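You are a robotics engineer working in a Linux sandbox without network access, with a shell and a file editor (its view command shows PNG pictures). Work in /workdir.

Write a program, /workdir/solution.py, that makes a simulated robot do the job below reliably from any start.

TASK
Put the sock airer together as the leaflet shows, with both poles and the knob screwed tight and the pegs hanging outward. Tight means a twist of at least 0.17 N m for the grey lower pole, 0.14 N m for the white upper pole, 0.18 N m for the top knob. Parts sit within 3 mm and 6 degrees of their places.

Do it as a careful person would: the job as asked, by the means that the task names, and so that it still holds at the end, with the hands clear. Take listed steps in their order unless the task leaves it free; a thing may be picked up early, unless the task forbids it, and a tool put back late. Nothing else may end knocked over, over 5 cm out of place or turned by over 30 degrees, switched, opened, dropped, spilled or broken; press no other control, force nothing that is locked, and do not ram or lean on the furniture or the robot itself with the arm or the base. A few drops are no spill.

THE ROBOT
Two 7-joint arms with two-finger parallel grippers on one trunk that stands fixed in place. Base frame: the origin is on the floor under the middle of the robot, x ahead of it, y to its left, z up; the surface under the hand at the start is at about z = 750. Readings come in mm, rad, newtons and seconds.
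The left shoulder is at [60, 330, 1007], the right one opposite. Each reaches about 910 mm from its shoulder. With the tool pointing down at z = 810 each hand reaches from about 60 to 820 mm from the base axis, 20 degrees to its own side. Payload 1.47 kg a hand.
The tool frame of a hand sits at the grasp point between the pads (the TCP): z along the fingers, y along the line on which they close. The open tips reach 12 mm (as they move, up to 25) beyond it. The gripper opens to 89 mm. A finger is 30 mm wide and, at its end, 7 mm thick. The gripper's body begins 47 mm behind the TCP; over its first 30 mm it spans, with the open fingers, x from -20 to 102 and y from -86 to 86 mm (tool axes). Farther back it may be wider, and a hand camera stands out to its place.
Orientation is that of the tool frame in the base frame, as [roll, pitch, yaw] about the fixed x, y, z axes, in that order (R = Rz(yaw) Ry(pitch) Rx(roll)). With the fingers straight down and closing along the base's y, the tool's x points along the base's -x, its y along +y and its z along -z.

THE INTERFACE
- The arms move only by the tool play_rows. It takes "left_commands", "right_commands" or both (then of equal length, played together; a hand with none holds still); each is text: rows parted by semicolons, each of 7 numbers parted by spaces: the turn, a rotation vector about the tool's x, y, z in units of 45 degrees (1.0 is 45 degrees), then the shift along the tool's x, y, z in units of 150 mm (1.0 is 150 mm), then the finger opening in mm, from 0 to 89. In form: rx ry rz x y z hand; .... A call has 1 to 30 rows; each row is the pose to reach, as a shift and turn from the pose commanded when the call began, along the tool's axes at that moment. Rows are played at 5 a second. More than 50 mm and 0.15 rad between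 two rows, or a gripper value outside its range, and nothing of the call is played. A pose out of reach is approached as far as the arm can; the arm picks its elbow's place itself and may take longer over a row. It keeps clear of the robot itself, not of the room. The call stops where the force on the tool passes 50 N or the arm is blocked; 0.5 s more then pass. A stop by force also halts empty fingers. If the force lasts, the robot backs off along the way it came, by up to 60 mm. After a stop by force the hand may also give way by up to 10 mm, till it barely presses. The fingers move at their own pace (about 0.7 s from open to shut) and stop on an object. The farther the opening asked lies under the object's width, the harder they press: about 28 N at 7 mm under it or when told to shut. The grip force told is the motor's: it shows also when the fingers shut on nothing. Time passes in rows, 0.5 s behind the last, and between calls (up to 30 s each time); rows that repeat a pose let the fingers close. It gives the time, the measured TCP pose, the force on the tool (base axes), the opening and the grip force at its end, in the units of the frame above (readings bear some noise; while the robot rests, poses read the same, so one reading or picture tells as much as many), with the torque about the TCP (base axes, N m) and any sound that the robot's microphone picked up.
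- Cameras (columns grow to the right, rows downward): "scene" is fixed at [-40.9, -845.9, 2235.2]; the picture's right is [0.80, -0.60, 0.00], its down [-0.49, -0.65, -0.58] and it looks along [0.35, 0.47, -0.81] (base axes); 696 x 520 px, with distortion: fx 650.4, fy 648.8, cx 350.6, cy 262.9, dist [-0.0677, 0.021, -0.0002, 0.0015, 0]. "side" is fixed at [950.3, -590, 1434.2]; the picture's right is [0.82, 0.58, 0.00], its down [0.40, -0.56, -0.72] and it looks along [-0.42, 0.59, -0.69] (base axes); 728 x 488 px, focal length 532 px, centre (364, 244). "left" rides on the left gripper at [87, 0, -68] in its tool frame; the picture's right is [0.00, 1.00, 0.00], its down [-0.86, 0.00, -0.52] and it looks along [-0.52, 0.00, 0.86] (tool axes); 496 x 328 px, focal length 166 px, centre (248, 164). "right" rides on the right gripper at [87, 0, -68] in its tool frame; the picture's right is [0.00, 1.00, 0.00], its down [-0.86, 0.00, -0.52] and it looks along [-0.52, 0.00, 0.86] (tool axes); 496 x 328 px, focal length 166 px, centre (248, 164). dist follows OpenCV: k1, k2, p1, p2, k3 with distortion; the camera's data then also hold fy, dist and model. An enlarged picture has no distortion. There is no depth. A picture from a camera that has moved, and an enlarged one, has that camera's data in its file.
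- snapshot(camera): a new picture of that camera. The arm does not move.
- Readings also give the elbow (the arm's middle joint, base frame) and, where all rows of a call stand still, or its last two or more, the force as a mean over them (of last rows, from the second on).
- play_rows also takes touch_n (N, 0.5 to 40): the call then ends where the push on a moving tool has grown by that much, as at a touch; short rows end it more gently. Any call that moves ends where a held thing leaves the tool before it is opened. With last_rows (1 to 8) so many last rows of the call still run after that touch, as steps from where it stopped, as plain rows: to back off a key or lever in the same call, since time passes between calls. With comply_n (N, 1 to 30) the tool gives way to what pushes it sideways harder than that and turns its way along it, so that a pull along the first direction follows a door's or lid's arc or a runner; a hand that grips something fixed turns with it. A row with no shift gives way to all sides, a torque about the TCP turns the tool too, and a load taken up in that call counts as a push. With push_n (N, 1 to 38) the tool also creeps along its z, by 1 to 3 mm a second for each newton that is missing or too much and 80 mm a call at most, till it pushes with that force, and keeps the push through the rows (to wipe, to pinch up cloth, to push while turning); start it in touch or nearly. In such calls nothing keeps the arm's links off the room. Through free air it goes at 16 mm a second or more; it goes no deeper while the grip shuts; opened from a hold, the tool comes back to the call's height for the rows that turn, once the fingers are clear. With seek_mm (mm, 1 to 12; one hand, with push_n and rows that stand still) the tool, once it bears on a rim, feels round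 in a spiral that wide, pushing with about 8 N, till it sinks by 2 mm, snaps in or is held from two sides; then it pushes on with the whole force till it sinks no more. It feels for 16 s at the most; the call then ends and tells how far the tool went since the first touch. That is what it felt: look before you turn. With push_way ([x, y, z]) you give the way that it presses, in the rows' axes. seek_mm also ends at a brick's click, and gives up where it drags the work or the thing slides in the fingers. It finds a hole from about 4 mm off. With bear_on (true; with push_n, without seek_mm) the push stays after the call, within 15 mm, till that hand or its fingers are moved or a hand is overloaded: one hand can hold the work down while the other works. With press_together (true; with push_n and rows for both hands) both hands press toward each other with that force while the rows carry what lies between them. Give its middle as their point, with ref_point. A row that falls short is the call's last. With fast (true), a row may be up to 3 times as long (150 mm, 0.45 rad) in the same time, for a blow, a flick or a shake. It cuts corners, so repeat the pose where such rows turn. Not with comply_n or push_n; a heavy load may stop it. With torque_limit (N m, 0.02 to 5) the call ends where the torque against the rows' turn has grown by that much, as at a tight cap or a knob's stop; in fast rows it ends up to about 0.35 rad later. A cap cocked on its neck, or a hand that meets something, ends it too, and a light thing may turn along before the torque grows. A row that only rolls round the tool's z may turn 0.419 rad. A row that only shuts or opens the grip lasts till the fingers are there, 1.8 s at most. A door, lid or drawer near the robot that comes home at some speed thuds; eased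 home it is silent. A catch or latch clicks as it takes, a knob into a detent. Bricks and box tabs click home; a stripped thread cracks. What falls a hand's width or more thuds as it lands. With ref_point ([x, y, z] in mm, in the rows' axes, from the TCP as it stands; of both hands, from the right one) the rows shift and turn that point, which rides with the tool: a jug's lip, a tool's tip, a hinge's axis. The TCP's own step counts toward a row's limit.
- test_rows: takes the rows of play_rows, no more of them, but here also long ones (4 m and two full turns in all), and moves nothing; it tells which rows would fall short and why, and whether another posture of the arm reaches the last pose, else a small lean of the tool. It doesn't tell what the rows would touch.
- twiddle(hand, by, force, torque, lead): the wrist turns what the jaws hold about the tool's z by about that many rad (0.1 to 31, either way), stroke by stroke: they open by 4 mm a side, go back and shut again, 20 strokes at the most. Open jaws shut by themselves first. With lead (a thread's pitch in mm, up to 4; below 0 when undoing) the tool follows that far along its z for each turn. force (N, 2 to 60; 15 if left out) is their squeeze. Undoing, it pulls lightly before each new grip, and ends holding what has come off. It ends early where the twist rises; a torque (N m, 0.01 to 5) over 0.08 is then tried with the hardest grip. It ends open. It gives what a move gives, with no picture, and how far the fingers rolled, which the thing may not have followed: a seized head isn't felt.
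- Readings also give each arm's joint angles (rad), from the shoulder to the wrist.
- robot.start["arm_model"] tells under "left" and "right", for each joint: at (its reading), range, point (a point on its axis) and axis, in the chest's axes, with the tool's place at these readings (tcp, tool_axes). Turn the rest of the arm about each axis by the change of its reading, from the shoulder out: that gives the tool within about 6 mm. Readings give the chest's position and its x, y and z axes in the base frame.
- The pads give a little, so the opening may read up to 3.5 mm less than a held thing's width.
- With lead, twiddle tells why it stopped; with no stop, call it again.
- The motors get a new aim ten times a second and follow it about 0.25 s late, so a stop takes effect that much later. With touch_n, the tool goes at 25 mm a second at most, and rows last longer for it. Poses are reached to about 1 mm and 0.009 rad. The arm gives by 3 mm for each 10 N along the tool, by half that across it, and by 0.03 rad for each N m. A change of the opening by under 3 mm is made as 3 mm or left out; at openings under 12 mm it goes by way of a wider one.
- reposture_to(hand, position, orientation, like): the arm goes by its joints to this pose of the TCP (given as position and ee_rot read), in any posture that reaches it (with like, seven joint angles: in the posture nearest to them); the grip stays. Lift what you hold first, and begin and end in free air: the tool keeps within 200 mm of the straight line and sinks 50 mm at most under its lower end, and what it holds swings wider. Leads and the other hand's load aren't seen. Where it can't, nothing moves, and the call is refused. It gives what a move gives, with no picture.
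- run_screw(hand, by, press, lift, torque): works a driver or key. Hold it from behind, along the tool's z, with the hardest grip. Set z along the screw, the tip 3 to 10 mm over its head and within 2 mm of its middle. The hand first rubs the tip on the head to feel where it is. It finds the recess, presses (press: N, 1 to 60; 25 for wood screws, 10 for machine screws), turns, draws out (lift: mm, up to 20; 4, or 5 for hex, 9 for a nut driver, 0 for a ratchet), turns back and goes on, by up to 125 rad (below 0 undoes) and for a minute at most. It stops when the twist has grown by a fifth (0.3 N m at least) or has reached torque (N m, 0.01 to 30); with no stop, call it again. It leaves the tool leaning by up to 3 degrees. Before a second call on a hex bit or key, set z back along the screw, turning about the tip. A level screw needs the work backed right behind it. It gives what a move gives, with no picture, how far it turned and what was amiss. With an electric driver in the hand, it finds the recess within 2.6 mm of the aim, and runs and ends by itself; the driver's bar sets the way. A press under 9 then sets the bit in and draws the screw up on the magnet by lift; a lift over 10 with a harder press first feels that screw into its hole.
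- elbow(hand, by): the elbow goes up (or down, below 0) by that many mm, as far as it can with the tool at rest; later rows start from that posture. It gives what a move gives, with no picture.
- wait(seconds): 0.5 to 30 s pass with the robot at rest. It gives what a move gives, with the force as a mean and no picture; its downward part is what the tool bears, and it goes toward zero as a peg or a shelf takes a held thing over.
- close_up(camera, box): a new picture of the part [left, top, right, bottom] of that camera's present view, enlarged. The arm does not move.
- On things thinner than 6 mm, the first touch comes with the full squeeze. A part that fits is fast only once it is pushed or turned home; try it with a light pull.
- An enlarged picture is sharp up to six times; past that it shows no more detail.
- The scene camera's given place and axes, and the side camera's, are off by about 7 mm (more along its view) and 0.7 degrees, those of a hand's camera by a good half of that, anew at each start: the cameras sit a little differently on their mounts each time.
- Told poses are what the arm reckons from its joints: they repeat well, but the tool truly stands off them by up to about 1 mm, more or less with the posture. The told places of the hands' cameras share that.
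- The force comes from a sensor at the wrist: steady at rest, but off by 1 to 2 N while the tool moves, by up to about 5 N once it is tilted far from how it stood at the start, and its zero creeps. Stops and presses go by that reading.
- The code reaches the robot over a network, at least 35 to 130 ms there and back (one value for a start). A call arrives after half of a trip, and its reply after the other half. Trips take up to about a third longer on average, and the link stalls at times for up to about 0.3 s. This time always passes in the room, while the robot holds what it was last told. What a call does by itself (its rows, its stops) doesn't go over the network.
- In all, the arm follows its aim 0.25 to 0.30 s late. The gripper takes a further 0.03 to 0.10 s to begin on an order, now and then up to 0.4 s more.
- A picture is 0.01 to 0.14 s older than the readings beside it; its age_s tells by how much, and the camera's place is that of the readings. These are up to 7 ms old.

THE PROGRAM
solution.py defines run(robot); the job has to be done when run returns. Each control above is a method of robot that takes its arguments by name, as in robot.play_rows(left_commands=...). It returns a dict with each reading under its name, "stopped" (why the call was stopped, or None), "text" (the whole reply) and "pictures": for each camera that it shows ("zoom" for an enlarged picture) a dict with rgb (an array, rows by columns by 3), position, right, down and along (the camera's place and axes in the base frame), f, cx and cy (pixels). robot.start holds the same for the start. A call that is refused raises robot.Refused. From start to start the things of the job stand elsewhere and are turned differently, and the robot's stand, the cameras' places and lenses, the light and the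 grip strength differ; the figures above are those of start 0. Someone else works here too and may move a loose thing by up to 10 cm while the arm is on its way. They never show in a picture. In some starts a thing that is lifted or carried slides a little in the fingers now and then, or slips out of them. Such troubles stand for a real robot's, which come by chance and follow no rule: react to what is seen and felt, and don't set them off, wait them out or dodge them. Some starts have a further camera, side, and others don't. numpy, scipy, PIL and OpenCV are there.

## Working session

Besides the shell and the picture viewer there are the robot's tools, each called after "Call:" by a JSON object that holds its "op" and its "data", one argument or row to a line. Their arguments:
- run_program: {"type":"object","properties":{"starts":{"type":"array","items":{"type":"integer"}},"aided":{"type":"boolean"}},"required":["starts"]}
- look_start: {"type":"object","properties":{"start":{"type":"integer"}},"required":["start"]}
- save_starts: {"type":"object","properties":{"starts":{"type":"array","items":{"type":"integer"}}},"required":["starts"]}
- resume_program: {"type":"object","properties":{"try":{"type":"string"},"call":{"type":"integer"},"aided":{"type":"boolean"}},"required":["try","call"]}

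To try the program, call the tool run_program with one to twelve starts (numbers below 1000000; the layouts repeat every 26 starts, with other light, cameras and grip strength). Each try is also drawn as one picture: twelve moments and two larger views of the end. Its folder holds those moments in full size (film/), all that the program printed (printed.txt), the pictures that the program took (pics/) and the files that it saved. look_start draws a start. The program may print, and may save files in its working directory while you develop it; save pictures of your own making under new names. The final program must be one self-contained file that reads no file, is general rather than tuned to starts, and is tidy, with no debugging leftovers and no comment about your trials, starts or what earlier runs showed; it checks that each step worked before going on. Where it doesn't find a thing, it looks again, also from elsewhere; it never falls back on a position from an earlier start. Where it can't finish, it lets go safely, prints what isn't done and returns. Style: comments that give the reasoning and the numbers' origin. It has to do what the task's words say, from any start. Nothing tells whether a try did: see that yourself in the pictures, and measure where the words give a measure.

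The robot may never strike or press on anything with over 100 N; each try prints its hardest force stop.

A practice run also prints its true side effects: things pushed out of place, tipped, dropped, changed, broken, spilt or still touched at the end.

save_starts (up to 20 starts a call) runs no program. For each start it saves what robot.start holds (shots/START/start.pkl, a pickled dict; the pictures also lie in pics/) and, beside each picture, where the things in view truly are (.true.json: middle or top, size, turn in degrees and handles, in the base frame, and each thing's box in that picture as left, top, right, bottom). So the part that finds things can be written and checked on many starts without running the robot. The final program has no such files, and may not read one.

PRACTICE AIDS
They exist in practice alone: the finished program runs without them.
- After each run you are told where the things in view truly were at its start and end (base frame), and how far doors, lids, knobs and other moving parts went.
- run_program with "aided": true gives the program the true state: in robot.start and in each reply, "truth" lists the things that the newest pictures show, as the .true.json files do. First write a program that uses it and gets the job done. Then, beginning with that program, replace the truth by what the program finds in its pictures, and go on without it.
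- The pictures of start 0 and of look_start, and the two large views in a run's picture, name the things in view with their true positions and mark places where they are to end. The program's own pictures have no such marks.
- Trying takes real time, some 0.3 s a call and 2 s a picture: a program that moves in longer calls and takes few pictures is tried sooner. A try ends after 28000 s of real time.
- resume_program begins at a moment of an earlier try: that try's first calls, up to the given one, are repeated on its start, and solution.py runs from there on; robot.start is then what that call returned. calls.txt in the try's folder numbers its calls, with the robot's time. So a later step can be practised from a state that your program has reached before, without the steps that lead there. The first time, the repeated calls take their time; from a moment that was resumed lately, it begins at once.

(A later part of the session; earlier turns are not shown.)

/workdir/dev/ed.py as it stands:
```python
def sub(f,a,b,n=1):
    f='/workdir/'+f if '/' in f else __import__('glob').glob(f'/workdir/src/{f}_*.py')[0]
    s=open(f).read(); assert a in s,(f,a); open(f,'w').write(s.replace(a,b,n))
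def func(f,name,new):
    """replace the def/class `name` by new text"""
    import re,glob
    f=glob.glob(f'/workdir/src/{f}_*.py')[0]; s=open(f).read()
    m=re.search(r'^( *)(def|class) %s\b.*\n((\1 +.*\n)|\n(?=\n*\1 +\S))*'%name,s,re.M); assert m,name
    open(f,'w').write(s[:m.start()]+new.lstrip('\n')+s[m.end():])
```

```bash
cd /workdir; cat /tmp/bash_jobs.1000/6491bfebb4a8/stdout | tail -60 | cut -c1-220; cat /tmp/e11.py; wc -l src/*
```

```text
13 19s dish 0.83+0.77|hub 0.96+0.80|lock 0.95+0.64|knob 0.85+0.89|grey 0.93+0.82|whit 0.92+0.63|arm6 0.82+0.78|peg6 0.83+-0.00
14 55s dish 0.84+0.81|hub 0.93+0.77|lock 0.91+0.76|knob 0.92+0.75|grey 0.76+0.74 OFF99 ?|whit 0.88+0.62|arm6 0.87+0.79|peg6 0.80+-0.00
15 28s dish 0.81+0.77|hub 0.96+0.75|lock 0.86+0.63|knob 0.85+0.88|grey 0.91+0.77|whit 0.86+0.65|arm6 0.83+0.64|peg6 0.81+0.00
16 113s dish 0.82+0.84|hub 0.97+0.79|lock 0.86+0.79|knob 0.88+0.87|grey 0.93+0.84|whit 0.93+0.61|arm6 0.71+0.70|peg6 0.61+0.00 ? ? ?
17 30s dish 0.84+0.73|hub 0.96+0.83|lock 0.95+0.76|knob 0.87+0.88|grey 0.94+0.76|whit 0.88+0.66|arm6 0.87+0.81|peg6 0.62+0.00 ?
18 158s dish 0.87+0.79|hub 0.95+0.78|lock 0.84+0.66|knob 0.85+0.81|grey 0.90+0.81|whit 0.89+0.61|arm6 0.74+0.68|peg6 0.61+0.00 OFF7 ?
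19 126s dish 0.86+0.80|hub 0.91+0.62|lock 0.83+0.67|knob 0.90+0.89|grey 0.85+0.75 OFF99 ?|whit 0.93+0.57|arm6 0.72+0.64|peg6 0.74+0.00
20 19s dish 0.82+0.79|hub 0.94+0.84|lock 0.89+0.80|knob 0.91+0.87|grey 0.91+0.79|whit 0.89+0.61|arm6 0.83+0.67|peg6 0.61+0.00 OFF6 ?
21 18s dish 0.85+0.79|hub 0.94+0.79|lock 0.94+0.90|knob 0.80+0.82|grey 0.90+0.68|whit 0.88+0.57|arm6 0.94+0.68|peg6 0.63+0.00 ?
22 29s dish 0.89+0.80|hub 0.97+0.79|lock 0.92+0.90|knob 0.91+0.82|grey 0.92+0.79|whit 0.90+0.56|arm6 0.84+0.64|peg6 0.78+-0.00
23 92s dish 0.90+0.79|hub 0.97+0.84|lock 0.91+0.83|knob 0.89+0.82|grey 0.93+0.84|whit 0.89+0.57|arm6 0.74+0.77|peg6 0.77+0.00
24 53s dish 0.85+0.82|hub 0.94+0.82|lock 0.93+0.62|knob 0.84+0.77|grey 0.91+0.70 OFF99 ?|whit 0.89+0.60|arm6 0.87+0.68|peg6 0.64+-0.00 ?
104 18s dish 0.89+0.82|hub 0.95+0.81|lock 0.86+0.77|knob 0.91+0.75|grey 0.95+0.82|whit 0.91+0.60|arm6 0.79+0.69|peg5 0.59+-0.00 OFF13 ?
105 20s dish 0.91+0.77|hub 0.92+0.74|lock 0.86+0.80|knob 0.85+0.85|grey 0.94+0.87|whit 0.92+0.64|arm6 0.79+0.79|peg6 0.77+0.00
106 23s dish 0.82+0.80|hub 0.96+0.76|lock 0.87+0.64|knob 0.79+0.75|grey 0.92+0.81|whit 0.87+0.62|arm6 0.86+0.75|peg5 0.75+-0.00
107 25s dish 0.86+0.83|hub 0.98+0.76|lock 0.94+0.67|knob 0.86+0.79|grey 0.90+0.67|whit 0.93+0.63|arm6 0.88+0.69|peg6 0.81+-0.00
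108 28s dish 0.85+0.83|hub 0.96+0.85|lock 0.98+0.86|knob 0.87+0.79|grey 0.92+0.80|whit 0.90+0.65|arm6 0.84+0.71|peg5 0.79+-0.00
109 54s dish 0.89+0.82|hub 0.92+0.75|lock 0.87+0.76|knob 0.85+0.81|grey 0.96+0.88|whit 0.94+0.61|arm6 0.87+0.74|peg6 0.68+0.00 OFF4 ?
110 20s dish 0.88+0.73|hub 0.95+0.84|lock 0.94+0.87|knob 0.90+0.85|grey 0.89+0.77|whit 0.93+0.59|arm6 0.84+0.73|peg6 0.64+-0.00 ?
111 43s dish 0.88+0.79|hub 0.96+0.69|lock 0.86+0.77|knob 0.85+0.75|grey 0.94+0.83|whit 0.91+0.59|arm6 0.88+0.68|peg5 0.58+-0.00 OFF14 ?
112 28s dish 0.83+0.84|hub 0.96+0.79|lock 0.85+0.77|knob 0.82+0.72|grey 0.96+0.85|whit 0.87+0.61|arm6 0.83+0.67 OFF380|peg6 0.68+-0.00 OFF95 ?
113 151s dish 0.86+0.84|hub 0.91+0.75|lock 0.85+0.78|knob 0.84+0.83|grey 0.93+0.83|whit 0.88+0.60|arm6 0.59+0.53 OFF99 ? ?|peg4 0.58+0.00 OFF7 ? ? ?
114 89s dish 0.80+0.72|hub 0.93+0.77|lock 0.84+0.73|knob 0.75+0.59|grey 0.95+0.85|whit 0.75+0.56|arm6 0.82+0.54|peg6 0.62+-0.00 OFF13 ?
115 24s dish 0.88+0.76|hub 0.92+0.57|lock 0.84+0.78|knob 0.90+0.75|grey 0.95+0.85|whit 0.93+0.58|arm6 0.90+0.60|peg6 0.80+0.00
exec(open('/workdir/dev/ed.py').read())
sub('f','''@functools.cache
def grasps_of''','''def side_pinches(points, closing, width, holds):
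    """Grasps all along a fallen rod or bar. Each of the holds is a lean along it, a depth and a shift
    aside: the more the hand leans, the more the pads hold with a corner, to stay off the ground."""
    return [grasp for point, (lean, depth, aside), k, side in itertools.product(points, holds, (1, -1), (1, -1))
            if (lean or k > 0) and (closing[2] or side > 0)
            for grasp in pinches(point, closing, width, [90 * side + k * lean], depth, 1.3 + lean / 100 + 2 / (2 + depth), aside=k * aside)]


@functools.cache
def grasps_of''')
s=open('/workdir/src/f_grasps.py').read()
i=s.index('    if shape is LOWER:'); j=s.index('    if shape is HUB:')
s=s[:i]+'''    fallen = np.outer((16, 32, 48), Z), Y
    holds = [(lean, depth, aside) for lean, aside in ((0, 0), (20, 8), (40, 10)) for depth in (7.5, 4)]
    if shape is LOWER:
        return (pinches(70 * Z, Y, 24, [0], 28, 0, True) + pinches(52 * Z, Y, 24, [25, 35, 45], 12, 0, True)
                + pinches(52 * Z, Y, 24, [55, 70, 90], 9, 0.5, True) + pinches(16 * Z, Y, 24, [90, 115], 8, 0.5)
                + side_pinches(*fallen, 24, holds))
    if shape is UPPER:      # from straight above, its rod ends 3 mm short of the palm
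        return (pinches(64 * Z, Y, 22, [0], 11, 0, True) + pinches(46 * Z, Y, 22, [45], 10, 0, True)
                + pinches(46 * Z, Y, 22, [55, 70, 90], 8, 0.5, True) + pinches(16 * Z, Y, 22, [90, 115], 7, 0.5)
                + side_pinches(*fallen, 22, holds))
'''+s[j:]
i=s.index('    if shape is ARM:  '); j=s.index('    return peg_grasps()')
s=s[:i]+'''    if shape is ARM:        # across the bar, best between the rack's two rails
        tops = [(42, [0], 0), (42, [20, -20, 35, -35], 0.3)] + [(x, [0, 25, -25], 0.8 + x / 250) for x in (50, 64, 78)]
        return [*(grasp for x, tilts, cost in tops for grasp in pinches(np.array([x, 0, 5]), Y, 8, tilts, 8, cost, True)),
                *side_pinches(lattice((21, 0, 4.9), (77, 0, 4.9), 7).reshape(-1, 3), Z, 9.8, ((0, 2, 0), (20, 1, 12), (40, 0.5, 13)))]
'''+s[j:]
s=s.replace('Z, 28, [0], 6, 2))','Z, 28, [0], 6, 1.2))')
open('/workdir/src/f_grasps.py','w').write(s)
sub('h','''if body.shape is PEG else (0,)       # a peg rolls''','''if body.shape in (ARM, PEG) else (0,)     # it rolls''')
sub('h','hand.chain.solve(T, q))) < 8:','hand.chain.solve(T, q))) < 2:')
sub('z','''if step.shape is not PEG or grasp.cost < 0.7]''','''if grasp.cost < (0.7 if step.shape is PEG else 1.25)]''')
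sub('z','def fitting(self, hand, grasp, step):','def fitting(self, hand, grasp, step, margin=0):')
sub('z','''        the tool's pose there, the opening and the joints above it; or None.
''','''        the tool's pose there, the opening and the joints above it; or None. A grasp that is only
        planned needs a margin (mm), as the part will not sit just so in the fingers.
''')
sub('z','pose(way) @ T, 20) for way','pose(way) @ T, 14 + 6 * margin) for way')
sub('z','''4 degrees, which moves the wrist by 20 mm''','''3 degrees, which moves the wrist by 14 mm''')
sub('z','grasp.width, ways, need=0.5):','grasp.width, ways, need=margin - 0.5):')
sub('z','return self.fitting(hand, grasp, step)','return self.fitting(hand, grasp, step, margin=1)')
sub('z','if fitting := plan(hand, grasp, 0):','if fitting := self.fitting(hand, grasp, step):')
sub('h','''for share in (0.3, 0.6, 1)]''','''for share in np.arange(1, 0, -12 / norm(way))]''')
sub('h','''for far in (20, 35, 55, 80) for yaw in range(0, 360, 30)]''','''
                for far in (20, 35, 55, 80, 120, 170, 230) for yaw in range(0, 360, 30)]''')
sub('h','[:3, 0] \n','[:3, 0]\n')
sub('h','''        picks = sorted(self.picks(body, -60), key=lambda pick: pick[0])[:90:3]
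''','''        picks = sorted((pick for pick in self.picks(body, -60) if Body(gripper(round(pick[2].width), False), pick[3]).lowest > body.lowest),
                       key=lambda pick: pick[0])[:90:3]
''')
sub('h','''            return sum(self.gap([hand], others, 5, 3) > 3 for hand in hands) - norm(way) / 20 - way[0] / 200''','''            return 6 * np.sqrt(sum(self.gap([hand], others, 5, 3) > 3 for hand in hands)) - norm(way) / 20 - way[0] / 200''')
   308 src/a_geom.py
   122 src/b_shapes.py
   336 src/c_vision.py
   209 src/d_robot.py
   186 src/e_scene.py
    81 src/f_grasps.py
   263 src/g_survey.py
   240 src/h_handle.py
   422 src/z_job.py
  2167 total
```

```bash
cd /workdir; python /tmp/e11.py; cat src/f_grasps.py src/g_survey.py
```

```text
# ----------------------------------------------------------------------------------------
# The ways to hold each part. A final grasp is one with which the part can be fitted; from
# any other, the part is passed to the other hand.
# ----------------------------------------------------------------------------------------
class Grasp:
    def __init__(self, T, width, cost=0.0, final=False):
        self.T, self.width, self.cost, self.final = T, width, cost, final
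        self.pads = apply(T, (tip_of(width) - 6) * Z)

    def spun(self, spin):
        return Grasp(spin @ self.T, self.width, self.cost, self.final)


@functools.cache
def spins_of(shape):
    """The turns about its axis that make no difference to holding or fitting a part."""
    return [turn(yaw * DEG * Z) for yaw in range(0, 1 if shape in (ARM, PEG) else 360, 20)]


def pinches(point, closing, width, tilts, depth, cost=0.0, final=False, aside=0.0):
    """Grasps from the part's top, tilted about the closing line, with the tips depth beyond point."""
    grasps = []
    for tilt, k in itertools.product(tilts, (1, -1)):
        top = X if closing[2] == 1 else unit(closing * closing[2] - Z)
        approach = apply(turn(closing * tilt * DEG), top)
        tcp = point + approach * (depth - tip_of(width)) + aside * cross(closing, approach)
        grasps.append(Grasp(frame_zy(tcp, approach, k * closing), width, cost, final))
    return grasps


def peg_grasps():
    """A peg lies any way up, so each pair of its faces is tried from all round. The less of
    the faces the pads cover, the more a grasp costs."""
    faces = (((16.95, -4.5, -40), (16.95, 4.5, -14), X, 9.9, 0.0),      # the jaws, across
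             ((12, 0, -40), (21.9, 0, -15), Y, 9.9, 0.0),               # the jaws, as they close
             ((-6.5, 0, 0), (6.5, 0, 16), Y, 13, 0.0),                  # the socket
             ((7.7, -6.5, 0), (7.7, 6.5, 16), X, 28.4, 0.0),            # the socket and the handles
             ((-6.5, -6.5, 7.95), (6.5, 6.5, 7.95), Z, 15.9, 0.1),      # the socket's two mouths
             ((12, 0, 10), (21.9, 0, 18), Y, 16.8, 0.7))                # the handles' ends, on which it can swing
    depths = [(6.5, 0), (3, 0), (-1, 0)] + [(d, k * a) for d, a in ((6.5, 7), (3, 7), (1, 8), (2.5, 12)) for k in (1, -1)]
    grasps = []
    for (low, high, closing, width, cost), (depth, aside) in itertools.product(faces, depths):
        face = lattice(low, high, 1.0).reshape(-1, 3)
        for grasp in pinches(np.add(low, high) / 2, closing, width, np.arange(16) * 22.5, depth, cost, aside=aside):
            x, _, z = apply(inv(grasp.T), face).T
            area = np.sum((np.abs(x) < 15) & (z < tip_of(width)))
            if area > 35 and Body(gripper(width, False), grasp.T).distance(PEG.wire).min() > -0.3:
                grasp.cost += 100 / area
                grasp.final = bool(grasp.T[2, 2] < -0.3 and area > 60 and not cost)
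                grasps.append(grasp)
    return grasps


def side_pinches(points, closing, width, holds):
    """Grasps all along a fallen rod or bar. Each of the holds is a lean along it, a depth and a shift
    aside: the more the hand leans, the more the pads hold with a corner, to stay off the ground."""
    return [grasp for point, (lean, depth, aside), k, side in itertools.product(points, holds, (1, -1), (1, -1))
            if (lean or k > 0) and (closing[2] or side > 0)
            for grasp in pinches(point, closing, width, [90 * side + k * lean], depth, 1.3 + lean / 100 + 2 / (2 + depth), aside=k * aside)]


@functools.cache
def grasps_of(shape):
    if shape is DISH:       # wider than the hand opens: by the wall, which leans out by 14 degrees
        rim = np.array([59.4, 0, 18]), apply(turn(14 * DEG * Y), X), 3
        return pinches(*rim, [0], 11, 0, True) + pinches(*rim, [20, -20], 6, 1, True)
    fallen = np.outer((16, 32, 48), Z), Y
    holds = [(lean, depth, aside) for lean, aside in ((0, 0), (20, 8), (40, 10)) for depth in (7.5, 4)]
    if shape is LOWER:
        return (pinches(70 * Z, Y, 24, [0], 28, 0, True) + pinches(52 * Z, Y, 24, [25, 35, 45], 12, 0, True)
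                + pinches(52 * Z, Y, 24, [55, 70, 90], 9, 0.5, True) + pinches(16 * Z, Y, 24, [90, 115], 8, 0.5)
                + side_pinches(*fallen, 24, holds))
    if shape is UPPER:      # from straight above, its rod ends 3 mm short of the palm
        return (pinches(64 * Z, Y, 22, [0], 11, 0, True) + pinches(46 * Z, Y, 22, [45], 10, 0, True)
                + pinches(46 * Z, Y, 22, [55, 70, 90], 8, 0.5, True) + pinches(16 * Z, Y, 22, [90, 115], 7, 0.5)
                + side_pinches(*fallen, 22, holds))
    if shape is HUB:
        return (pinches(28 * Z, Y, 80, [0], 18, 0, True) + pinches(20 * Z, Y, 80, [20, 40], 8, 0.5, True)
                + pinches(14 * Z, Y, 80, [135, 180], 0, 1) + pinches(np.array([-28, 0, 14]), Z, 28, [0], 6, 1.2))
    if shape is DISC:       # by the boss, or across the plate
        return (pinches(16 * Z, Y, 28, [0], 10, 0, True) + pinches(11 * Z, Y, 28, [10, 20, 35], 2.5, 0.5, True, 9)
                + pinches(2 * Z, Y, 68, [180], 6, 1))
    if shape is KNOB:
        return (pinches(20 * Z, Y, 30.4, [0], 15, 0, True) + pinches(12 * Z, Y, 30.4, [10, 20, 35], 4, 0.5, True, 8)
                + pinches(5 * Z, Y, 30.4, [90], 10, 1, False, 12) + pinches(0 * Z, Y, 30.4, [180], 8, 1)
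                + pinches(20 * Z, Y, 30.4, [0], 8, 1, True))
    if shape is ARM:        # across the bar, best between the rack's two rails
        tops = [(42, [0], 0), (42, [20, -20, 35, -35], 0.3)] + [(x, [0, 25, -25], 0.8 + x / 250) for x in (50, 64, 78)]
        return [*(grasp for x, tilts, cost in tops for grasp in pinches(np.array([x, 0, 5]), Y, 8, tilts, 8, cost, True)),
                *side_pinches(lattice((21, 0, 4.9), (77, 0, 4.9), 7).reshape(-1, 3), Z, 9.8, ((0, 2, 0), (20, 1, 12), (40, 0.5, 13)))]
    return peg_grasps()


# ----------------------------------------------------------------------------------------
# Finding things.
# ----------------------------------------------------------------------------------------
FLAT = (1e-4, 1e-4, 0.1, 10, 10, 0.4)       # how a thing that stands on the table is free to move
FINE = (6, 4, 3, 2, 1.5, 1, 0.7)            # mm within which edges are looked for, round by round
# Shares of a shape's edges that are found: about 0.9 where it is, under 0.5 where it is not.
SURE, LIKELY, DOUBTFUL = 0.88, 0.7, 0.55


def white_balance(rgb):
    """Gains that turn the table grey: it makes up most of the pixels that are nearly so."""
    pixels = rgb[40:200, 100:400].reshape(-1, 3).astype(float) + 1
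    pixels = pixels[(pixels.min(1) > 0.72 * pixels.max(1)) & (pixels.mean(1) > min(60, np.median(pixels)))]
    return 1 / np.median(pixels / pixels.mean(1)[:, None], 0) if len(pixels) else 1.0


def find_flat(shape, views, low, high, yaws=(0,), step=6.0):
    """The likeliest place of a thing that stands on the table, between low and high (x, y)."""
    def best(starts, reaches):
        return max((Body(shape, T) for T in starts), key=lambda body: fit([body], views, {body: FLAT}, reaches))

    lies = [shift(z=TABLE_Z) @ turn(yaw * DEG * Z) for yaw in yaws]
    rough = best([T for _, T in sweep(shape, lies, views, low, high, (), step, most=3)], (12, 9, 6, 4, 3, 2))
    return best([pose(6 * way) @ rough.T for way in (0 * X, X, -X, Y, -Y)], (4, 3, 2, 1.5))     # a shadow's edge may have caught it


def lies_of(shape, fallen):
    """How a part may rest, upright or fallen, at a height halfway between the table's and a board's."""
    turns = [turn(fallen * np.pi * X)] * (shape is not ARM)
    if fallen and shape not in (DISH, DISC):
        sides = [turn(np.pi / 2 * X)] + [turn(-np.pi / 2 * X), turn(10 * DEG * Y)] * (shape is ARM)     # the last, on its hook
        turns += [turn(yaw * DEG * Z) @ side for yaw in range(0, 360, 12) for side in sides]
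    return [shift(z=TABLE_Z + BOARD_THICK / 2 - Body(shape, T).lowest) @ T for T in (T @ pose(-shape.middle) for T in turns)]


def shakes_of(shape):
    """Changes of pose from which a fit is begun anew, in case it has settled on the wrong edges."""
    yaws = {HUB: range(0, 60, 10), PEG: (0, 30, -30, 60, -60)}.get(shape, [0])
    spins = [about(shape.middle, turn(yaw * DEG * Z)) for yaw in yaws]
    return spins + [T for way in (Z, -Z, X, -X, Y, -Y) for T in (about(shape.middle, turn(8 / shape.radius * way)), pose(5 * way))]


class Survey(Scene):
    def measure(self, body, views, starts=None, slack=None):
        """Fits one body, from as many of the starts as it takes, and gives the fit's quality.
        Of fits that are about equally good, that from the earliest start counts.

        Views from a single station hardly tell depth, so there the body stays near its start.
        """
        slack = slack or ((0.15, 5) if len({view.station for view in views}) > 1 else (0.005, 0.3))
        others = [other for other in self.things + self.held
                  if other is not body and norm(other.middle - body.middle) < other.shape.radius + 200]
        results = []
        for body.T in starts or [body.T @ shake for shake in shakes_of(body.shape)]:
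            results.append((fit([body], views, {body: slack}, FINE, others), body.T))
            if body.quality > SURE + 0.06 * (body.shape is HUB):        # its outline fits at any turn
                break
        best = max(quality for quality, _ in results)
        body.quality, body.T = next(result for result in results if result[0] > best - (0.04 if body.shape is not HUB else 1e-6))
        return body.quality

    def measure_flat(self, body, views):
        """Fits a loose part by sliding and turning it as it lies, and gives the fit's quality."""
        ground = Frame(pose(body.middle))
        body.ride_on(ground)
        rise = 0.1 if views[1:] else STATION_SLACK[1]       # a lone station cannot drift, so the part does instead
        fit([body], views, {ground: (0.005, 0.005, 0.1, 10, 10, rise)}, FINE, self.things)
        body.ride_on(None)
        return body.quality

    def lay_down(self, body, views):
        """Takes a part into the list of loose ones. Its height, which pictures tell least well, is
        evened to what it lies on."""
        under = body.corners * (1, 1, 0) + (TABLE_Z + BOARD_THICK / 2) * Z
        boarded = np.minimum(self.board.distance(under), self.rack.distance(under)) < 0
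        drop = min(body.lowest - TABLE_Z - BOARD_THICK * boarded, key=abs)
        if abs(drop) < 6 and not (body.shape is ARM and body.T[2, 2] > 0.9):
            body.T = shift(z=-drop) @ body.T
            self.measure_flat(body, views)
        self.loose.append(body)
        note("found", body)  #DEV

    def overviews(self, hand, aside=0.0):
        """Views over one hand's half of the table from three places, each with enlarged tiles."""
        views, y = [], (self.board.T[1, 3] + self.rack.T[1, 3]) / 2 - 30
        for x, out, z, lean in ((470, 130, 1100, 14), (620, 280, 1080, 0), (450, 400, 1100, 14)):
            wide = self.overview(hand, (x - abs(aside) / 2, y + hand.sign * (out + aside), z), lean)
            if wide:
                tiles = [hand.look((x, y + hand.sign * (270 + aside), TABLE_Z), 135) for x in (470, 700)]
                views += filter(None, [wide, *tiles])
        return views

    def find_fixtures(self, views):
        """Finds the leaflet behind the foot, the board on its left and the rack on its right, in wide views."""
        y = self.airer.T[1, 3]
        left, right = ([view for view in views if view.mount is hand.mount and view.f < 1.2 * FOCAL] for hand in self.hands)
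        leaflet = find_flat(LEAFLET, left[:2] + right[:2], (650, y - 250), (1000, y + 250), range(-32, 33, 4))
        self.board = find_flat(BOARD, left, (420, y + 150), (750, y + 450), range(-12, 13, 3))
        self.rack = find_flat(RACK, right, (420, y - 350), (750, y - 80), range(-12, 13, 3))
        note(leaflet, self.board, self.rack)  #DEV
        return [leaflet, self.board, self.rack, Body(TROLLEY, pose(self.board.T[:3, 3])), Body(LAUNDRY, pose(self.rack.T[:3, 3]))]

    def first_look(self):
        """Finds the foot, and roughly the fixtures, in one view of each hand; gives the views."""
        views, self.fixtures = [], [Body(UNSURVEYED, shift(z=TABLE_Z))]
        for hand in self.hands:
            hand.line(shift(z=max(0, 1090 - hand.T[2, 3])) @ hand.T)
            self.go_home(hand)
        for hand in self.hands:
            hand.gains = white_balance(self.overview(hand, (480, 140 * hand.sign, 1120), 22).rgb)
            views.append(hand.look())
        self.airer.T = pose(find_flat(FOOT, views, (400, -300), (850, 300), step=5).T[:3, 3])
        self.fitted = [Body(FOOT, np.eye(4), self.airer)]
        self.fixtures += self.find_fixtures(views)
        return views

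    def calibrate(self):
        """Finds how the cameras sit on the hands, from views of the foot and of the fingertips."""
        foot, views, tips = self.fitted[0], [], []
        for hand in self.hands:
            for roll, bearing, lean in ((0, 180, 42), (-100, 130, 35), (-50, 180, 8), (30, 110, 42), (110, 190, 25)):
                for less in (1, 0.7, 0.4):
                    slant = (35 + less * (lean - 35)) * DEG     # 280 mm up, the fingers clear the poles
                    T = gaze(foot.middle, 280 / np.cos(slant), np.pi + hand.sign * less * (bearing - 180) * DEG,
                             slant, hand.sign * roll * less * DEG)
                    if self.visit(hand, T, hand.chain.posture(T, swivels=[0.0]), 12):
                        views += [hand.look(foot.middle, 85), hand.look(foot.middle, 20)]
                        break
            self.overview(hand, foot.middle + (-170, 0, 290), 0)
            for opening, sides in ((30, [0]), (WIDE_OPEN, [-47, 47])):
                hand.fingers(opening)
                seen = [hand.look(apply(hand.T, (0, y, tip_of(opening) - 14)), 26) for y in sides]
                for view in seen:
                    view.own, view.station = [], Frame(shift(1e4 * (1 + len(tips))))
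                    tips.append(Body(fingertips(hand.width), view.station.T))
                views += seen
        free = {hand.mount: (0.005, 2.5) for hand in self.hands} | {self.airer: (1e-4, 1e-4, 1e-4, 10, 10, 0.3)}
        free |= {view.station: STATION_SLACK for view in views if view.own}
        fit([foot, *tips], views, free, (10, 8, 6, 4, 3, 2, 1.5, 1, 1, 0.7))
        note("calibrated", len(views), foot, [round(float(b.quality), 2) for b in tips], *[inv(CAMERA_MOUNT) @ h.mount.T for h in self.hands])  #DEV

    def missing(self, shape):
        return (6 if shape in (ARM, PEG) else 1) - sum(body.shape is shape for body in self.loose + self.fitted + self.held)

    def racked_arm(self, x, views):
        """The best fit of an arm in the rack's notch at x, in which it may have swung and slid."""
        arm = Body(ARM, self.rack.T @ shift(x, 50.5, 27.7 + TABLE_Z - self.rack.T[2, 3]) @ turn(-90 * DEG * Z))
        near = best_views(views, arm.corners)
        for changes in ([about(17 * X, turn(yaw * DEG * Z)) for yaw in (0, 4, -4, 8, -8)], map(shift, (0, 4, -4, 9, -9))):
            arm = max((Body(ARM, arm.T @ change) for change in changes), key=lambda arm: self.measure_flat(arm, near))
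        return arm

    def guesses(self, shape, views, low, high, fallen):
        """Fits of a shape wherever the views suggest it between low and high (x, y)."""
        if shape is PEG:
            return [] if fallen else find_tinted(PEG, views, low, high, self.things, self.missing(PEG) + 1)
        if shape is ARM and not fallen:
            return [self.racked_arm(x, views) for x in range(-125, 126, 50)]
        places = sweep(shape, lies_of(shape, fallen), views, low, high, self.loose + self.fitted, most=10 if fallen else 4)
        bodies = [Body(shape, T) for _, T in places]
        for body in bodies:
            near = best_views(views, body.corners)
            if self.measure(body, near, [body.T]) > 0.4 or shape is ARM:
                self.measure(body, near)
        return bodies

    def plausible(self, body, views):
        """Whether a fit is good, rests on something, and is neither a known part nor a fold of the laundry."""
        parts, spot = self.loose + self.fitted, np.array([[*body.middle[:2], TABLE_Z + 10]])
        # Wood grain and shadows can give a plain shape most of its edges, but not its contrast as well.
        clear = body.shape is PEG or body.quality + contrast(body.shape, body.T, best_views(views, body.corners), parts)[0] > 1.1
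        return (body.quality > DOUBTFUL and clear and body.lowest > TABLE_Z - 6 and self.gap([body], self.things, 9) < 8
                and all(other.distance(body.middle[None])[0] > 1 and body.gap(other, 1) > -3.5 for other in parts)
                and all(room.distance(spot)[0] > 0 for room in self.fixtures if room.shape is LAUNDRY))

    def find(self, shape, views, low, high):
        """Adds the parts of a shape that the views show between low and high (x, y) to the loose ones.
        Unless it is sure of them standing, it tries them fallen as well, which takes far longer."""
        wide, low = max(high - low) > 100, np.maximum(low, self.rack.T[:2, 3] + TABLE_CORNER - (15, 60))
        standing, fallen = self.guesses(shape, views, low, high, False), []
        if sum(body.quality > 0.75 and self.plausible(body, views) for body in standing) < self.missing(shape):
            fallen = self.guesses(shape, views, low, high, True)
        for body in sorted(standing + fallen, key=lambda body: 0.05 * (body in fallen) - body.quality):
            if self.missing(shape) and self.plausible(body, views):
                self.lay_down(body, best_views(views, body.corners))
                if wide and (body.quality < LIKELY or body in fallen):
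                    self.unsure.append(body)

    def take_stock(self, hand, shapes, views):
        """Looks for parts in the overviews of one hand's half of the table."""
        middle = (self.board if hand is self.left else self.rack).middle[:2]
        for shape in shapes if views else ():
            self.find(shape, views, middle - (230, 310), middle + (340, 310))

    def look_for(self, shape, spot, span):
        """Looks for a part within span of a spot, from three sides."""
        spot = np.array([*spot[:2], TABLE_Z + 15])
        views = self.look_round(self.hands_for(spot)[0], spot, span + shape.radius, 3, 190 + span, spread=40)
        if len(views) > 1 and self.missing(shape):
            self.find(shape, views, spot[:2] - span, spot[:2] + span)

    def look_closer(self):
        """Looks again at parts that, seen from afar, might as well lie another way round."""
        while self.unsure:
            body = self.unsure.pop()
            if body in self.loose:
                self.loose.remove(body)
                self.look_for(body.shape, body.middle, 35)

    def search(self, shape):
        """Looks for a part all over the table, then again from elsewhere."""
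        for aside, hand in itertools.product((0, -90, 70), self.hands[::-1 if shape in (ARM, PEG) else 1]):
            self.take_stock(hand, [shape], self.overviews(hand, aside))
            self.look_closer()
            if any(body.shape is shape for body in self.loose):
                return
        raise Trouble(f"the {shape.name} is nowhere to be seen")

    def lose(self, body):
        """Strikes a part from the scene, as it is not where it was thought to be."""
        note("LOST", body)  #DEV
        self.last_seen.append((body.shape, body.middle))
        self.loose, self.fitted = ([other for other in bodies if other is not body] for bodies in (self.loose, self.fitted))
        for hand in self.hands:
            hand.held = None if hand.held is body else hand.held

    def refit_airer(self, views, blockers=()):
        """Follows the airer, which may have slid a little, and its hub, which turns freely at first.
        It counts as there if one of its parts shows clearly. White edges are easily mistaken, while
        of the foot little but a dark stud on a dark ground shows under the dish."""
        blockers = [*blockers, *self.fitted, *self.held]
        wheel = [body for body in self.fitted if body.shape in (HUB, ARM)]
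        start, results = shift(z=TABLE_Z - self.airer.T[2, 3]) @ self.airer.T, []
        for yaw in sorted(range(-30, 31, 5), key=abs) if wheel else ():
            self.airer.T = start @ turn(yaw * DEG * Z)
            results.append((fit(wheel, views, {self.airer: FLAT}, (6, 4, 2, 1.5, 1), blockers) - abs(yaw) / 1000, self.airer.T))
            if results[-1][0] > (0.75 if wheel[2:] else 0.92):
                break
        self.airer.T = max(results, key=lambda result: result[0], default=(0, start))[1]
        parts = [body for body in self.fitted if body.shape is not PEG]
        fit(parts, views, {self.airer: FLAT}, FINE[3:] if wheel else FINE, blockers)
        found = any(body.quality > (0.4 if body.shape is FOOT else LIKELY if body.shape.tint == "white" else DOUBTFUL)
                    for body in parts)
        if not found:
            self.airer.T = start
        note("airer", found, self.airer.T, len(results), [round(float(b.quality), 2) for b in parts])  #DEV
        return found

    def find_airer(self):
        """Finds the airer anew by its foot, from high enough to clear it wherever it stands."""
        middle, far = self.airer.T[:3, 3], round(320 + self.fitted[-1].middle[2] - TABLE_Z)
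        for span, hand in itertools.product((130, 260), self.hands[::1 if middle[1] > 0 else -1]):
            views = self.look_round(hand.other if hand.held else hand, middle, span + 40, 3, far, self.fitted,
                                    leans=(12, 30), spread=30)
            if views:
                foot = find_flat(FOOT, views, middle[:2] - span, middle[:2] + span, step=4)
                self.airer.T = shift(*foot.T[:2, 3] - self.airer.T[:2, 3]) @ self.airer.T
                if self.refit_airer(views):
                    return
        self.airer.T = pose(middle, self.airer.T[:3, :3])
        raise Trouble("the airer is not to be seen")
```

```bash
cd /workdir; cat src/h_handle.py
```

```text
# ----------------------------------------------------------------------------------------
# Handling: taking, passing and setting down.
# ----------------------------------------------------------------------------------------
HOVER = 45.0        # the last mm before a grasp are gone straight, by feel
TOUCH = 6.0         # N: well over the 1 to 2 N by which the force is off while the tool moves


class Handling(Survey):
    def access(self, hand, T, width, ways, part=None, need=1.0, spares=(12, 7, 4)):
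        """Whether the hand can shut on a part or open at T, coming and going along the ways.

        Gives the widest opening that is clear and the joints at the first way's far end, or None.
        """
        obstacles = [body for body in self.bodies if body is not part]
        shut = [Body(gripper(round(width)), pose(share * way) @ T) for way in ways for share in (0.25, 0.5, 1)]
        if not hand.chain.may_reach(T) or self.gap([Body(shut[0].shape, T), *shut], obstacles, 3, need) < need:
            return None
        for spare in spares:
            opening = min(WIDE_OPEN, round(width + 2 * spare))
            movers = [Body(gripper(opening), T @ shift(z=-back)) for back in (0, 10, 25, HOVER)]
            if self.gap(movers, obstacles + [part] * bool(part), 3, need) >= need:
                q = hand.chain.posture(*[pose(way) @ T for way in ways], T)
                if q is None or min(self.limb_gap(hand, joints, False) for joints in (q, hand.chain.solve(T, q))) < 2:
                    return None
                return opening, q
        return None

    def reach(self, hand, T, opening, q):
        """Travels to T with that opening, by way of home if the fingers have no room for it where they are."""
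        if self.gap([Body(gripper(opening), hand.T)], self.obstacles(hand)) < 5:
            self.go_home(hand)
        hand.fingers(opening)
        self.travel(hand, T, q)

    def untried(self, T):
        return not any(close(T, other, 8, 0.25) for other in self.misses)

    def picks(self, body, spare=10):
        """The ways worth trying to take a part where it lies: cost, hand, grasp and tool pose."""
        skews = (0, 0.2, -0.2, 0.4, -0.4) if body.shape in (ARM, PEG) else (0,)     # it rolls that far as the pads shut on it
        for grasp, spin in itertools.product(grasps_of(body.shape), spins_of(body.shape)):
            square = body.world @ spin @ grasp.T
            for skew, hand in itertools.product(skews, self.hands) if square[2, 2] < -0.55 else ():
                T = shift(z=11 * abs(skew)) @ square @ about(tip_of(grasp.width) * Z, turn(skew * X))
                outward = T[:3, 3] - hand.shoulder
                if hand.chain.may_reach(T, spare) and (not skew or grasp.width < 15) and self.untried(T):
                    awkward = angle(T[:3, 2], -Z) + 0.1 * angle(T[:2, 0], outward[:2]) ** 2 + 8 * abs(skew)
                    yield grasp.cost + awkward + max(0, -hand.sign * T[1, 3]) / 100, hand, grasp, T

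    def close_on(self, hand, T, grasp, body):
        """Goes the last way to T by feel and shuts the fingers; backs off if the part is not between them."""
        opening, began = hand.opening, T @ shift(z=5 - HOVER)
        stopped = hand.line(began, touch_n=TOUCH) or hand.line(T, 4, touch_n=TOUCH)
        if stopped and apart(hand.T, T)[0] < 3:     # the tips have met what the part lies on
            stopped = hand.line(hand.T @ shift(z=-1))
        if not stopped:
            hand.fingers(0)
        if stopped or not max(1.5, grasp.width - 5) < hand.width < grasp.width + 6:
            width = hand.width
            hand.fingers(opening)
            hand.line(began, 10)
            self.misses.append(T)
            raise Trouble(f"the fingers {'met something' if stopped else f'shut to {width} mm'} at the {body.shape.name}")
        body.ride_on(hand)
        hand.held, hand.grasp = body, grasp

    def pick(self, hand, body, grasp, T, opening, q):
        note("PICK", hand.side, body, "w", grasp.width, "cost", grasp.cost, grasp.final, T, opening)  #DEV
        self.reach(hand, T @ shift(z=-HOVER), opening, q)
        # It may have been moved meanwhile. Its height is known, so one picture tells where it is.
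        relative = inv(body.T) @ T
        quality = self.measure_flat(body, [hand.look(body.middle, body.shape.radius + 5)])
        moved = (body.T @ relative - T)[:3, 3]
        note("hover", quality, moved)  #DEV
        try:
            if quality < DOUBTFUL or norm(moved) > 5:
                self.misses.append(T)
                raise Trouble(f"the {body.shape.name} is not where it was")
            self.close_on(hand, body.T @ relative if body.shape in (ARM, PEG) else pose(moved) @ T, grasp, body)
        except Trouble:
            self.lose(body)
            raise
        self.loose.remove(body)
        # The pads centre and square what they shut on.
        planned = min((inv(spin @ grasp.T) for spin in spins_of(body.shape)), key=lambda T: apart(T, body.T)[1])
        starts = [planned, body.T]
        stopped = hand.line(shift(z=15) @ hand.aim, 3, touch_n=12) or hand.line(shift(z=HOVER - 15) @ hand.aim, 10)
        if stopped:
            raise Trouble(f"lifting the {body.shape.name} was stopped: {stopped}")
        self.check_held(hand, starts)

    def ways_out(self, body):
        """The free ways for a part to slide, those first that leave most room for the fingers."""
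        others = [other for other in self.bodies if other is not body]
        picks = sorted((pick for pick in self.picks(body, -60) if Body(gripper(round(pick[2].width), False), pick[3]).lowest > body.lowest),
                       key=lambda pick: pick[0])[:90:3]

        def free(way):
            path = [Body(body.shape, pose(share * way + 4 * Z) @ body.world) for share in np.arange(1, 0, -12 / norm(way))]
            inward = self.edge_distance(body.middle + way) >= min(25, self.edge_distance(body.middle))
            return inward and self.gap(path, others, 1) >= 0

        def gain(way):
            hands = [Body(gripper(min(WIDE_OPEN, round(grasp.width + 14))), pose(way + 3 * Z) @ T)
                     for _, hand, grasp, T in picks if hand.chain.may_reach(pose(way + HOVER * Z) @ T, 10)]
            return 6 * np.sqrt(sum(self.gap([hand], others, 5, 3) > 3 for hand in hands)) - norm(way) / 20 - way[0] / 200

        ways = [far * (self.rack.T @ turn(yaw * DEG * Z))[:3, 0]
                for far in (20, 35, 55, 80, 120, 170, 230) for yaw in range(0, 360, 30)]
        return sorted(filter(free, ways), key=gain, reverse=True)

    def drags(self, body):
        """The ways worth trying to slide a part with the shut fingertips: hand, tool pose, way, and whether
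        they push it from behind or, for want of room, draw it along under them. The hand may
        lean toward its shoulder for reach, or away from the airer for room."""
        middle = apply(body.world, (17, 0, -5) if body.shape is PEG else body.shape.middle)     # a peg, by its clip
        top = middle + 99 * Z * (1 - body.entry(middle + 99 * Z, middle[None], 0)[0])
        for way, behind, hand in itertools.product(self.ways_out(body)[:12], (True, False), self.hands_for(top)):
            inward, away = (cross(Z, unit(toward * (1, 1, 0))) for toward in (hand.shoulder - top, top - self.airer.T[:3, 3]))
            for lean, yaw in itertools.product((0 * Z, 0.3 * inward, 0.6 * inward, 0.6 * away), (90, -90, 0, 45, -45)):
                T = pose(top) @ turn(lean) @ turn(yaw * DEG * Z) @ DOWN @ shift(z=-tip_of(0))
                tips = Body(gripper(0, False), shift(z=top[2] + (-4.5 if behind else 3) - Body(gripper(0), T).lowest) @ T)
                while behind and tips.gap(body, 3) < 2:
                    tips.T = pose(-3 * unit(way)) @ tips.T
                if self.untried(tips.T):
                    yield hand, tips.T, way + 4 * behind * unit(way), behind

    def drag_out(self, body):
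        """Slides a part that the fingers cannot get round into the open, and tells whether there was a way to."""
        for hand, T, way, behind in self.drags(body):
            access = self.access(hand, T, 0, [-HOVER * T[:3, 2], way], body, spares=[0])
            if access and self.route(hand, T @ shift(z=-HOVER), access[1], False):
                note("DRAG", hand.side, body, way, T, behind)  #DEV
                self.misses.append(T)
                self.reach(hand, T @ shift(z=-HOVER), *access)
                touched = hand.line(T, 4, touch_n=TOUCH) or not behind and hand.line(shift(z=-12) @ T, 1, touch_n=3)
                if touched and not behind:
                    hand.line(shift(z=-1.3) @ hand.aim)     # by the arm's give, that presses with 4 N
                if behind != bool(touched):
                    hand.line(pose(way) @ hand.aim, 3, touch_n=10)
                hand.line(hand.T @ shift(z=-HOVER), 10)
                return True
        return False

    def check_held(self, hand, starts=()):
        """Measures how a part sits in the fingers. The hand's own camera sees the plane in which
        it may slide edge-on, so it can only confirm; if it does not, the other hand has to look."""
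        body = hand.held
        before, starts = body.T, [*starts, body.T]
        views = [hand.look(body.middle, body.shape.radius + 8)]
        if self.measure(body, views, starts) < LIKELY:
            body.T, shown = before, shift(440, 40 * hand.sign, 1060 + body.shape.radius / 2) @ DOWN
            self.visit(hand, shown, hand.chain.posture(shown), 15)
            middle, views = apply(hand.T, tip_of(hand.width) * Z), [hand.look(body.middle, body.shape.radius + 8)]
            views += self.look_round(hand.other, middle, 1.6 * body.shape.radius, 2, 280, [body], views, leans=(50, 70))
            starts += [starts[0] @ shake for shake in shakes_of(body.shape)]
            if body.shape.tint in ("orange", "teal", "blue"):
                starts += [inv(hand.T) @ T for _, T in carve(body.shape, views, middle, 0.7 * body.shape.radius, self.things)]
            pivots = [about(tip_of(hand.width) * Z, turn(a * DEG * Y)) @ before for a in (25, -25, 45, -45, 70, -70)]
            self.measure(body, views, starts + pivots)
        note("held", body.quality, len(views), inv(before) @ body.T)  #DEV
        if body.quality < DOUBTFUL:
            body.T = before
            self.set_down(hand)
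            raise Trouble(f"how the {body.shape.name} sits in the fingers is not to be seen")

    def let_go(self, hand, opening, carrier=None):
        """Opens the fingers, by a little first so as not to flick the part, and backs off."""
        if hand.held and hand.held.carrier is hand:
            hand.held.ride_on(carrier)
        hand.held = None
        hand.fingers(min(opening, hand.width + 8))
        hand.aim = hand.T
        hand.fingers(opening)
        hand.line(hand.aim @ shift(z=-HOVER), 10)

    def meeting(self, giver, given, taken):
        """Where the part is best passed on, above the airer's top: its pose, and each arm's joints; or None."""
        taker = giver.other
        if norm(given.pads - taken.pads) < 15 or any(
                Body(gripper(min(WIDE_OPEN, round(given.width + more))), given.T).gap(
                    Body(gripper(min(WIDE_OPEN, round(taken.width + 20 - more))), taken.T), 5) < 4 for more in (0, 20)):
            return None
        middle = (given.pads + taken.pads) / 2
        facing = swing(given.T[:3, 2] - taken.T[:3, 2], -giver.sign * Y) @ pose(-middle)
        x, y = self.airer.T[:2, 3]
        poses = [shift(x + 20, y / 2 + aside, 1050) @ turn(yaw * DEG * Z) @ turn(roll * DEG * Y) @ facing
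                 for aside in (-90, 0) for yaw in (0, 25, -25) for roll in range(0, 360, 30)]
        ahead = unit(0.4 * X - Z)
        for P in sorted(poses, key=lambda P: -round(apply(P, middle + given.T[:3, 2] + taken.T[:3, 2]) @ ahead - apply(P, middle) @ ahead, 1))[:36]:
            A, B = P @ given.T, P @ taken.T
            qa = giver.chain.posture(A, A @ shift(z=-HOVER))
            qb = None if qa is None else taker.chain.posture(B @ shift(z=-HOVER), B)
            if qb is not None:
                limbs = giver.chain.limbs(qa)[:, None] - taker.chain.limbs(taker.chain.solve(B, qb))
                hands = [Body(gripper(WIDE_OPEN), T) for T in (A, B)]
                if min((norm(limbs) - LIMB_RADII - LIMB_RADII[:, None]).min(), self.gap(hands, self.bodies),
                       self.limb_gap(giver, qa, False), self.limb_gap(taker, qb, False)) > 20:
                    return P, qa, qb
        return None

    def hand_over(self, giver, taken, P, qa, qb):
        body, taker = giver.held, giver.other
        note("PASS", giver.side, body.shape.name, "to w", taken.width, taken.T, taken.final, P)  #DEV
        if self.hand_gap(giver, qa, 25) < 25:
            self.go_home(taker)
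        self.travel(giver, P @ inv(body.T), qa)
        self.reach(taker, P @ taken.T @ shift(z=-HOVER), min(WIDE_OPEN, round(taken.width + 20)), qb)
        before = body.T
        self.measure(body, [hand.look(body.middle, body.shape.radius + 5) for hand in (taker, giver)])
        note("passing", body.quality, inv(before) @ body.T)  #DEV
        if body.quality < DOUBTFUL or apart(before, body.T)[1] > 0.35:
            raise Trouble(f"the {body.shape.name} has shifted in the fingers")
        self.close_on(taker, body.world @ taken.T, taken, body)
        self.let_go(giver, giver.width + 20)
        body.T = inv(taken.T)
        self.check_held(taker)

    def set_down(self, hand):
        """Lowers what the hand holds onto a free spot, upright if it can stand, and lets go."""
        body = hand.held
        tools = [turn(yaw * DEG * Z) @ DOWN for yaw in range(-90, 91, 45)]
        upright = [spin @ inv(body.T) for spin in spins_of(body.shape)[::2]] * (body.shape not in (ARM, PEG))
        spots = lattice(self.rack.T[:2, 3] - (130, 160), self.board.T[:2, 3] + (130, 260), 20).reshape(-1, 2)
        spots = spots[np.argsort(norm(spots - hand.home[:2, 3] - (130, 0)))]
        for group, spot in itertools.product((upright, tools), spots):
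            around = circle(12) * (body.shape.radius + 5) + (*spot, TABLE_Z)
            under, over = (np.min([other.distance(around + z * Z) for other in self.bodies], 0) for z in (4, 14))
            if over.min() < 5 or under.min() < 0 <= under.max():
                continue
            for tool in group:
                placed = Body(body.shape, tool @ body.T)
                T = shift(*spot - placed.middle[:2], TABLE_Z + BOARD_THICK * (under.min() < 0) + 4 - placed.lowest) @ tool
                if access := self.access(hand, T, hand.width, [HOVER * Z, -HOVER * T[:3, 2]]):
                    note("SET DOWN", hand.side, body.shape.name, T)  #DEV
                    self.travel(hand, shift(z=HOVER) @ T, access[1])
                    hand.line(shift(z=-30) @ T, 2, touch_n=4)
                    self.let_go(hand, access[0])
                    return self.lose(body)
        raise Trouble(f"there is no room to set the {body.shape.name} down")
```

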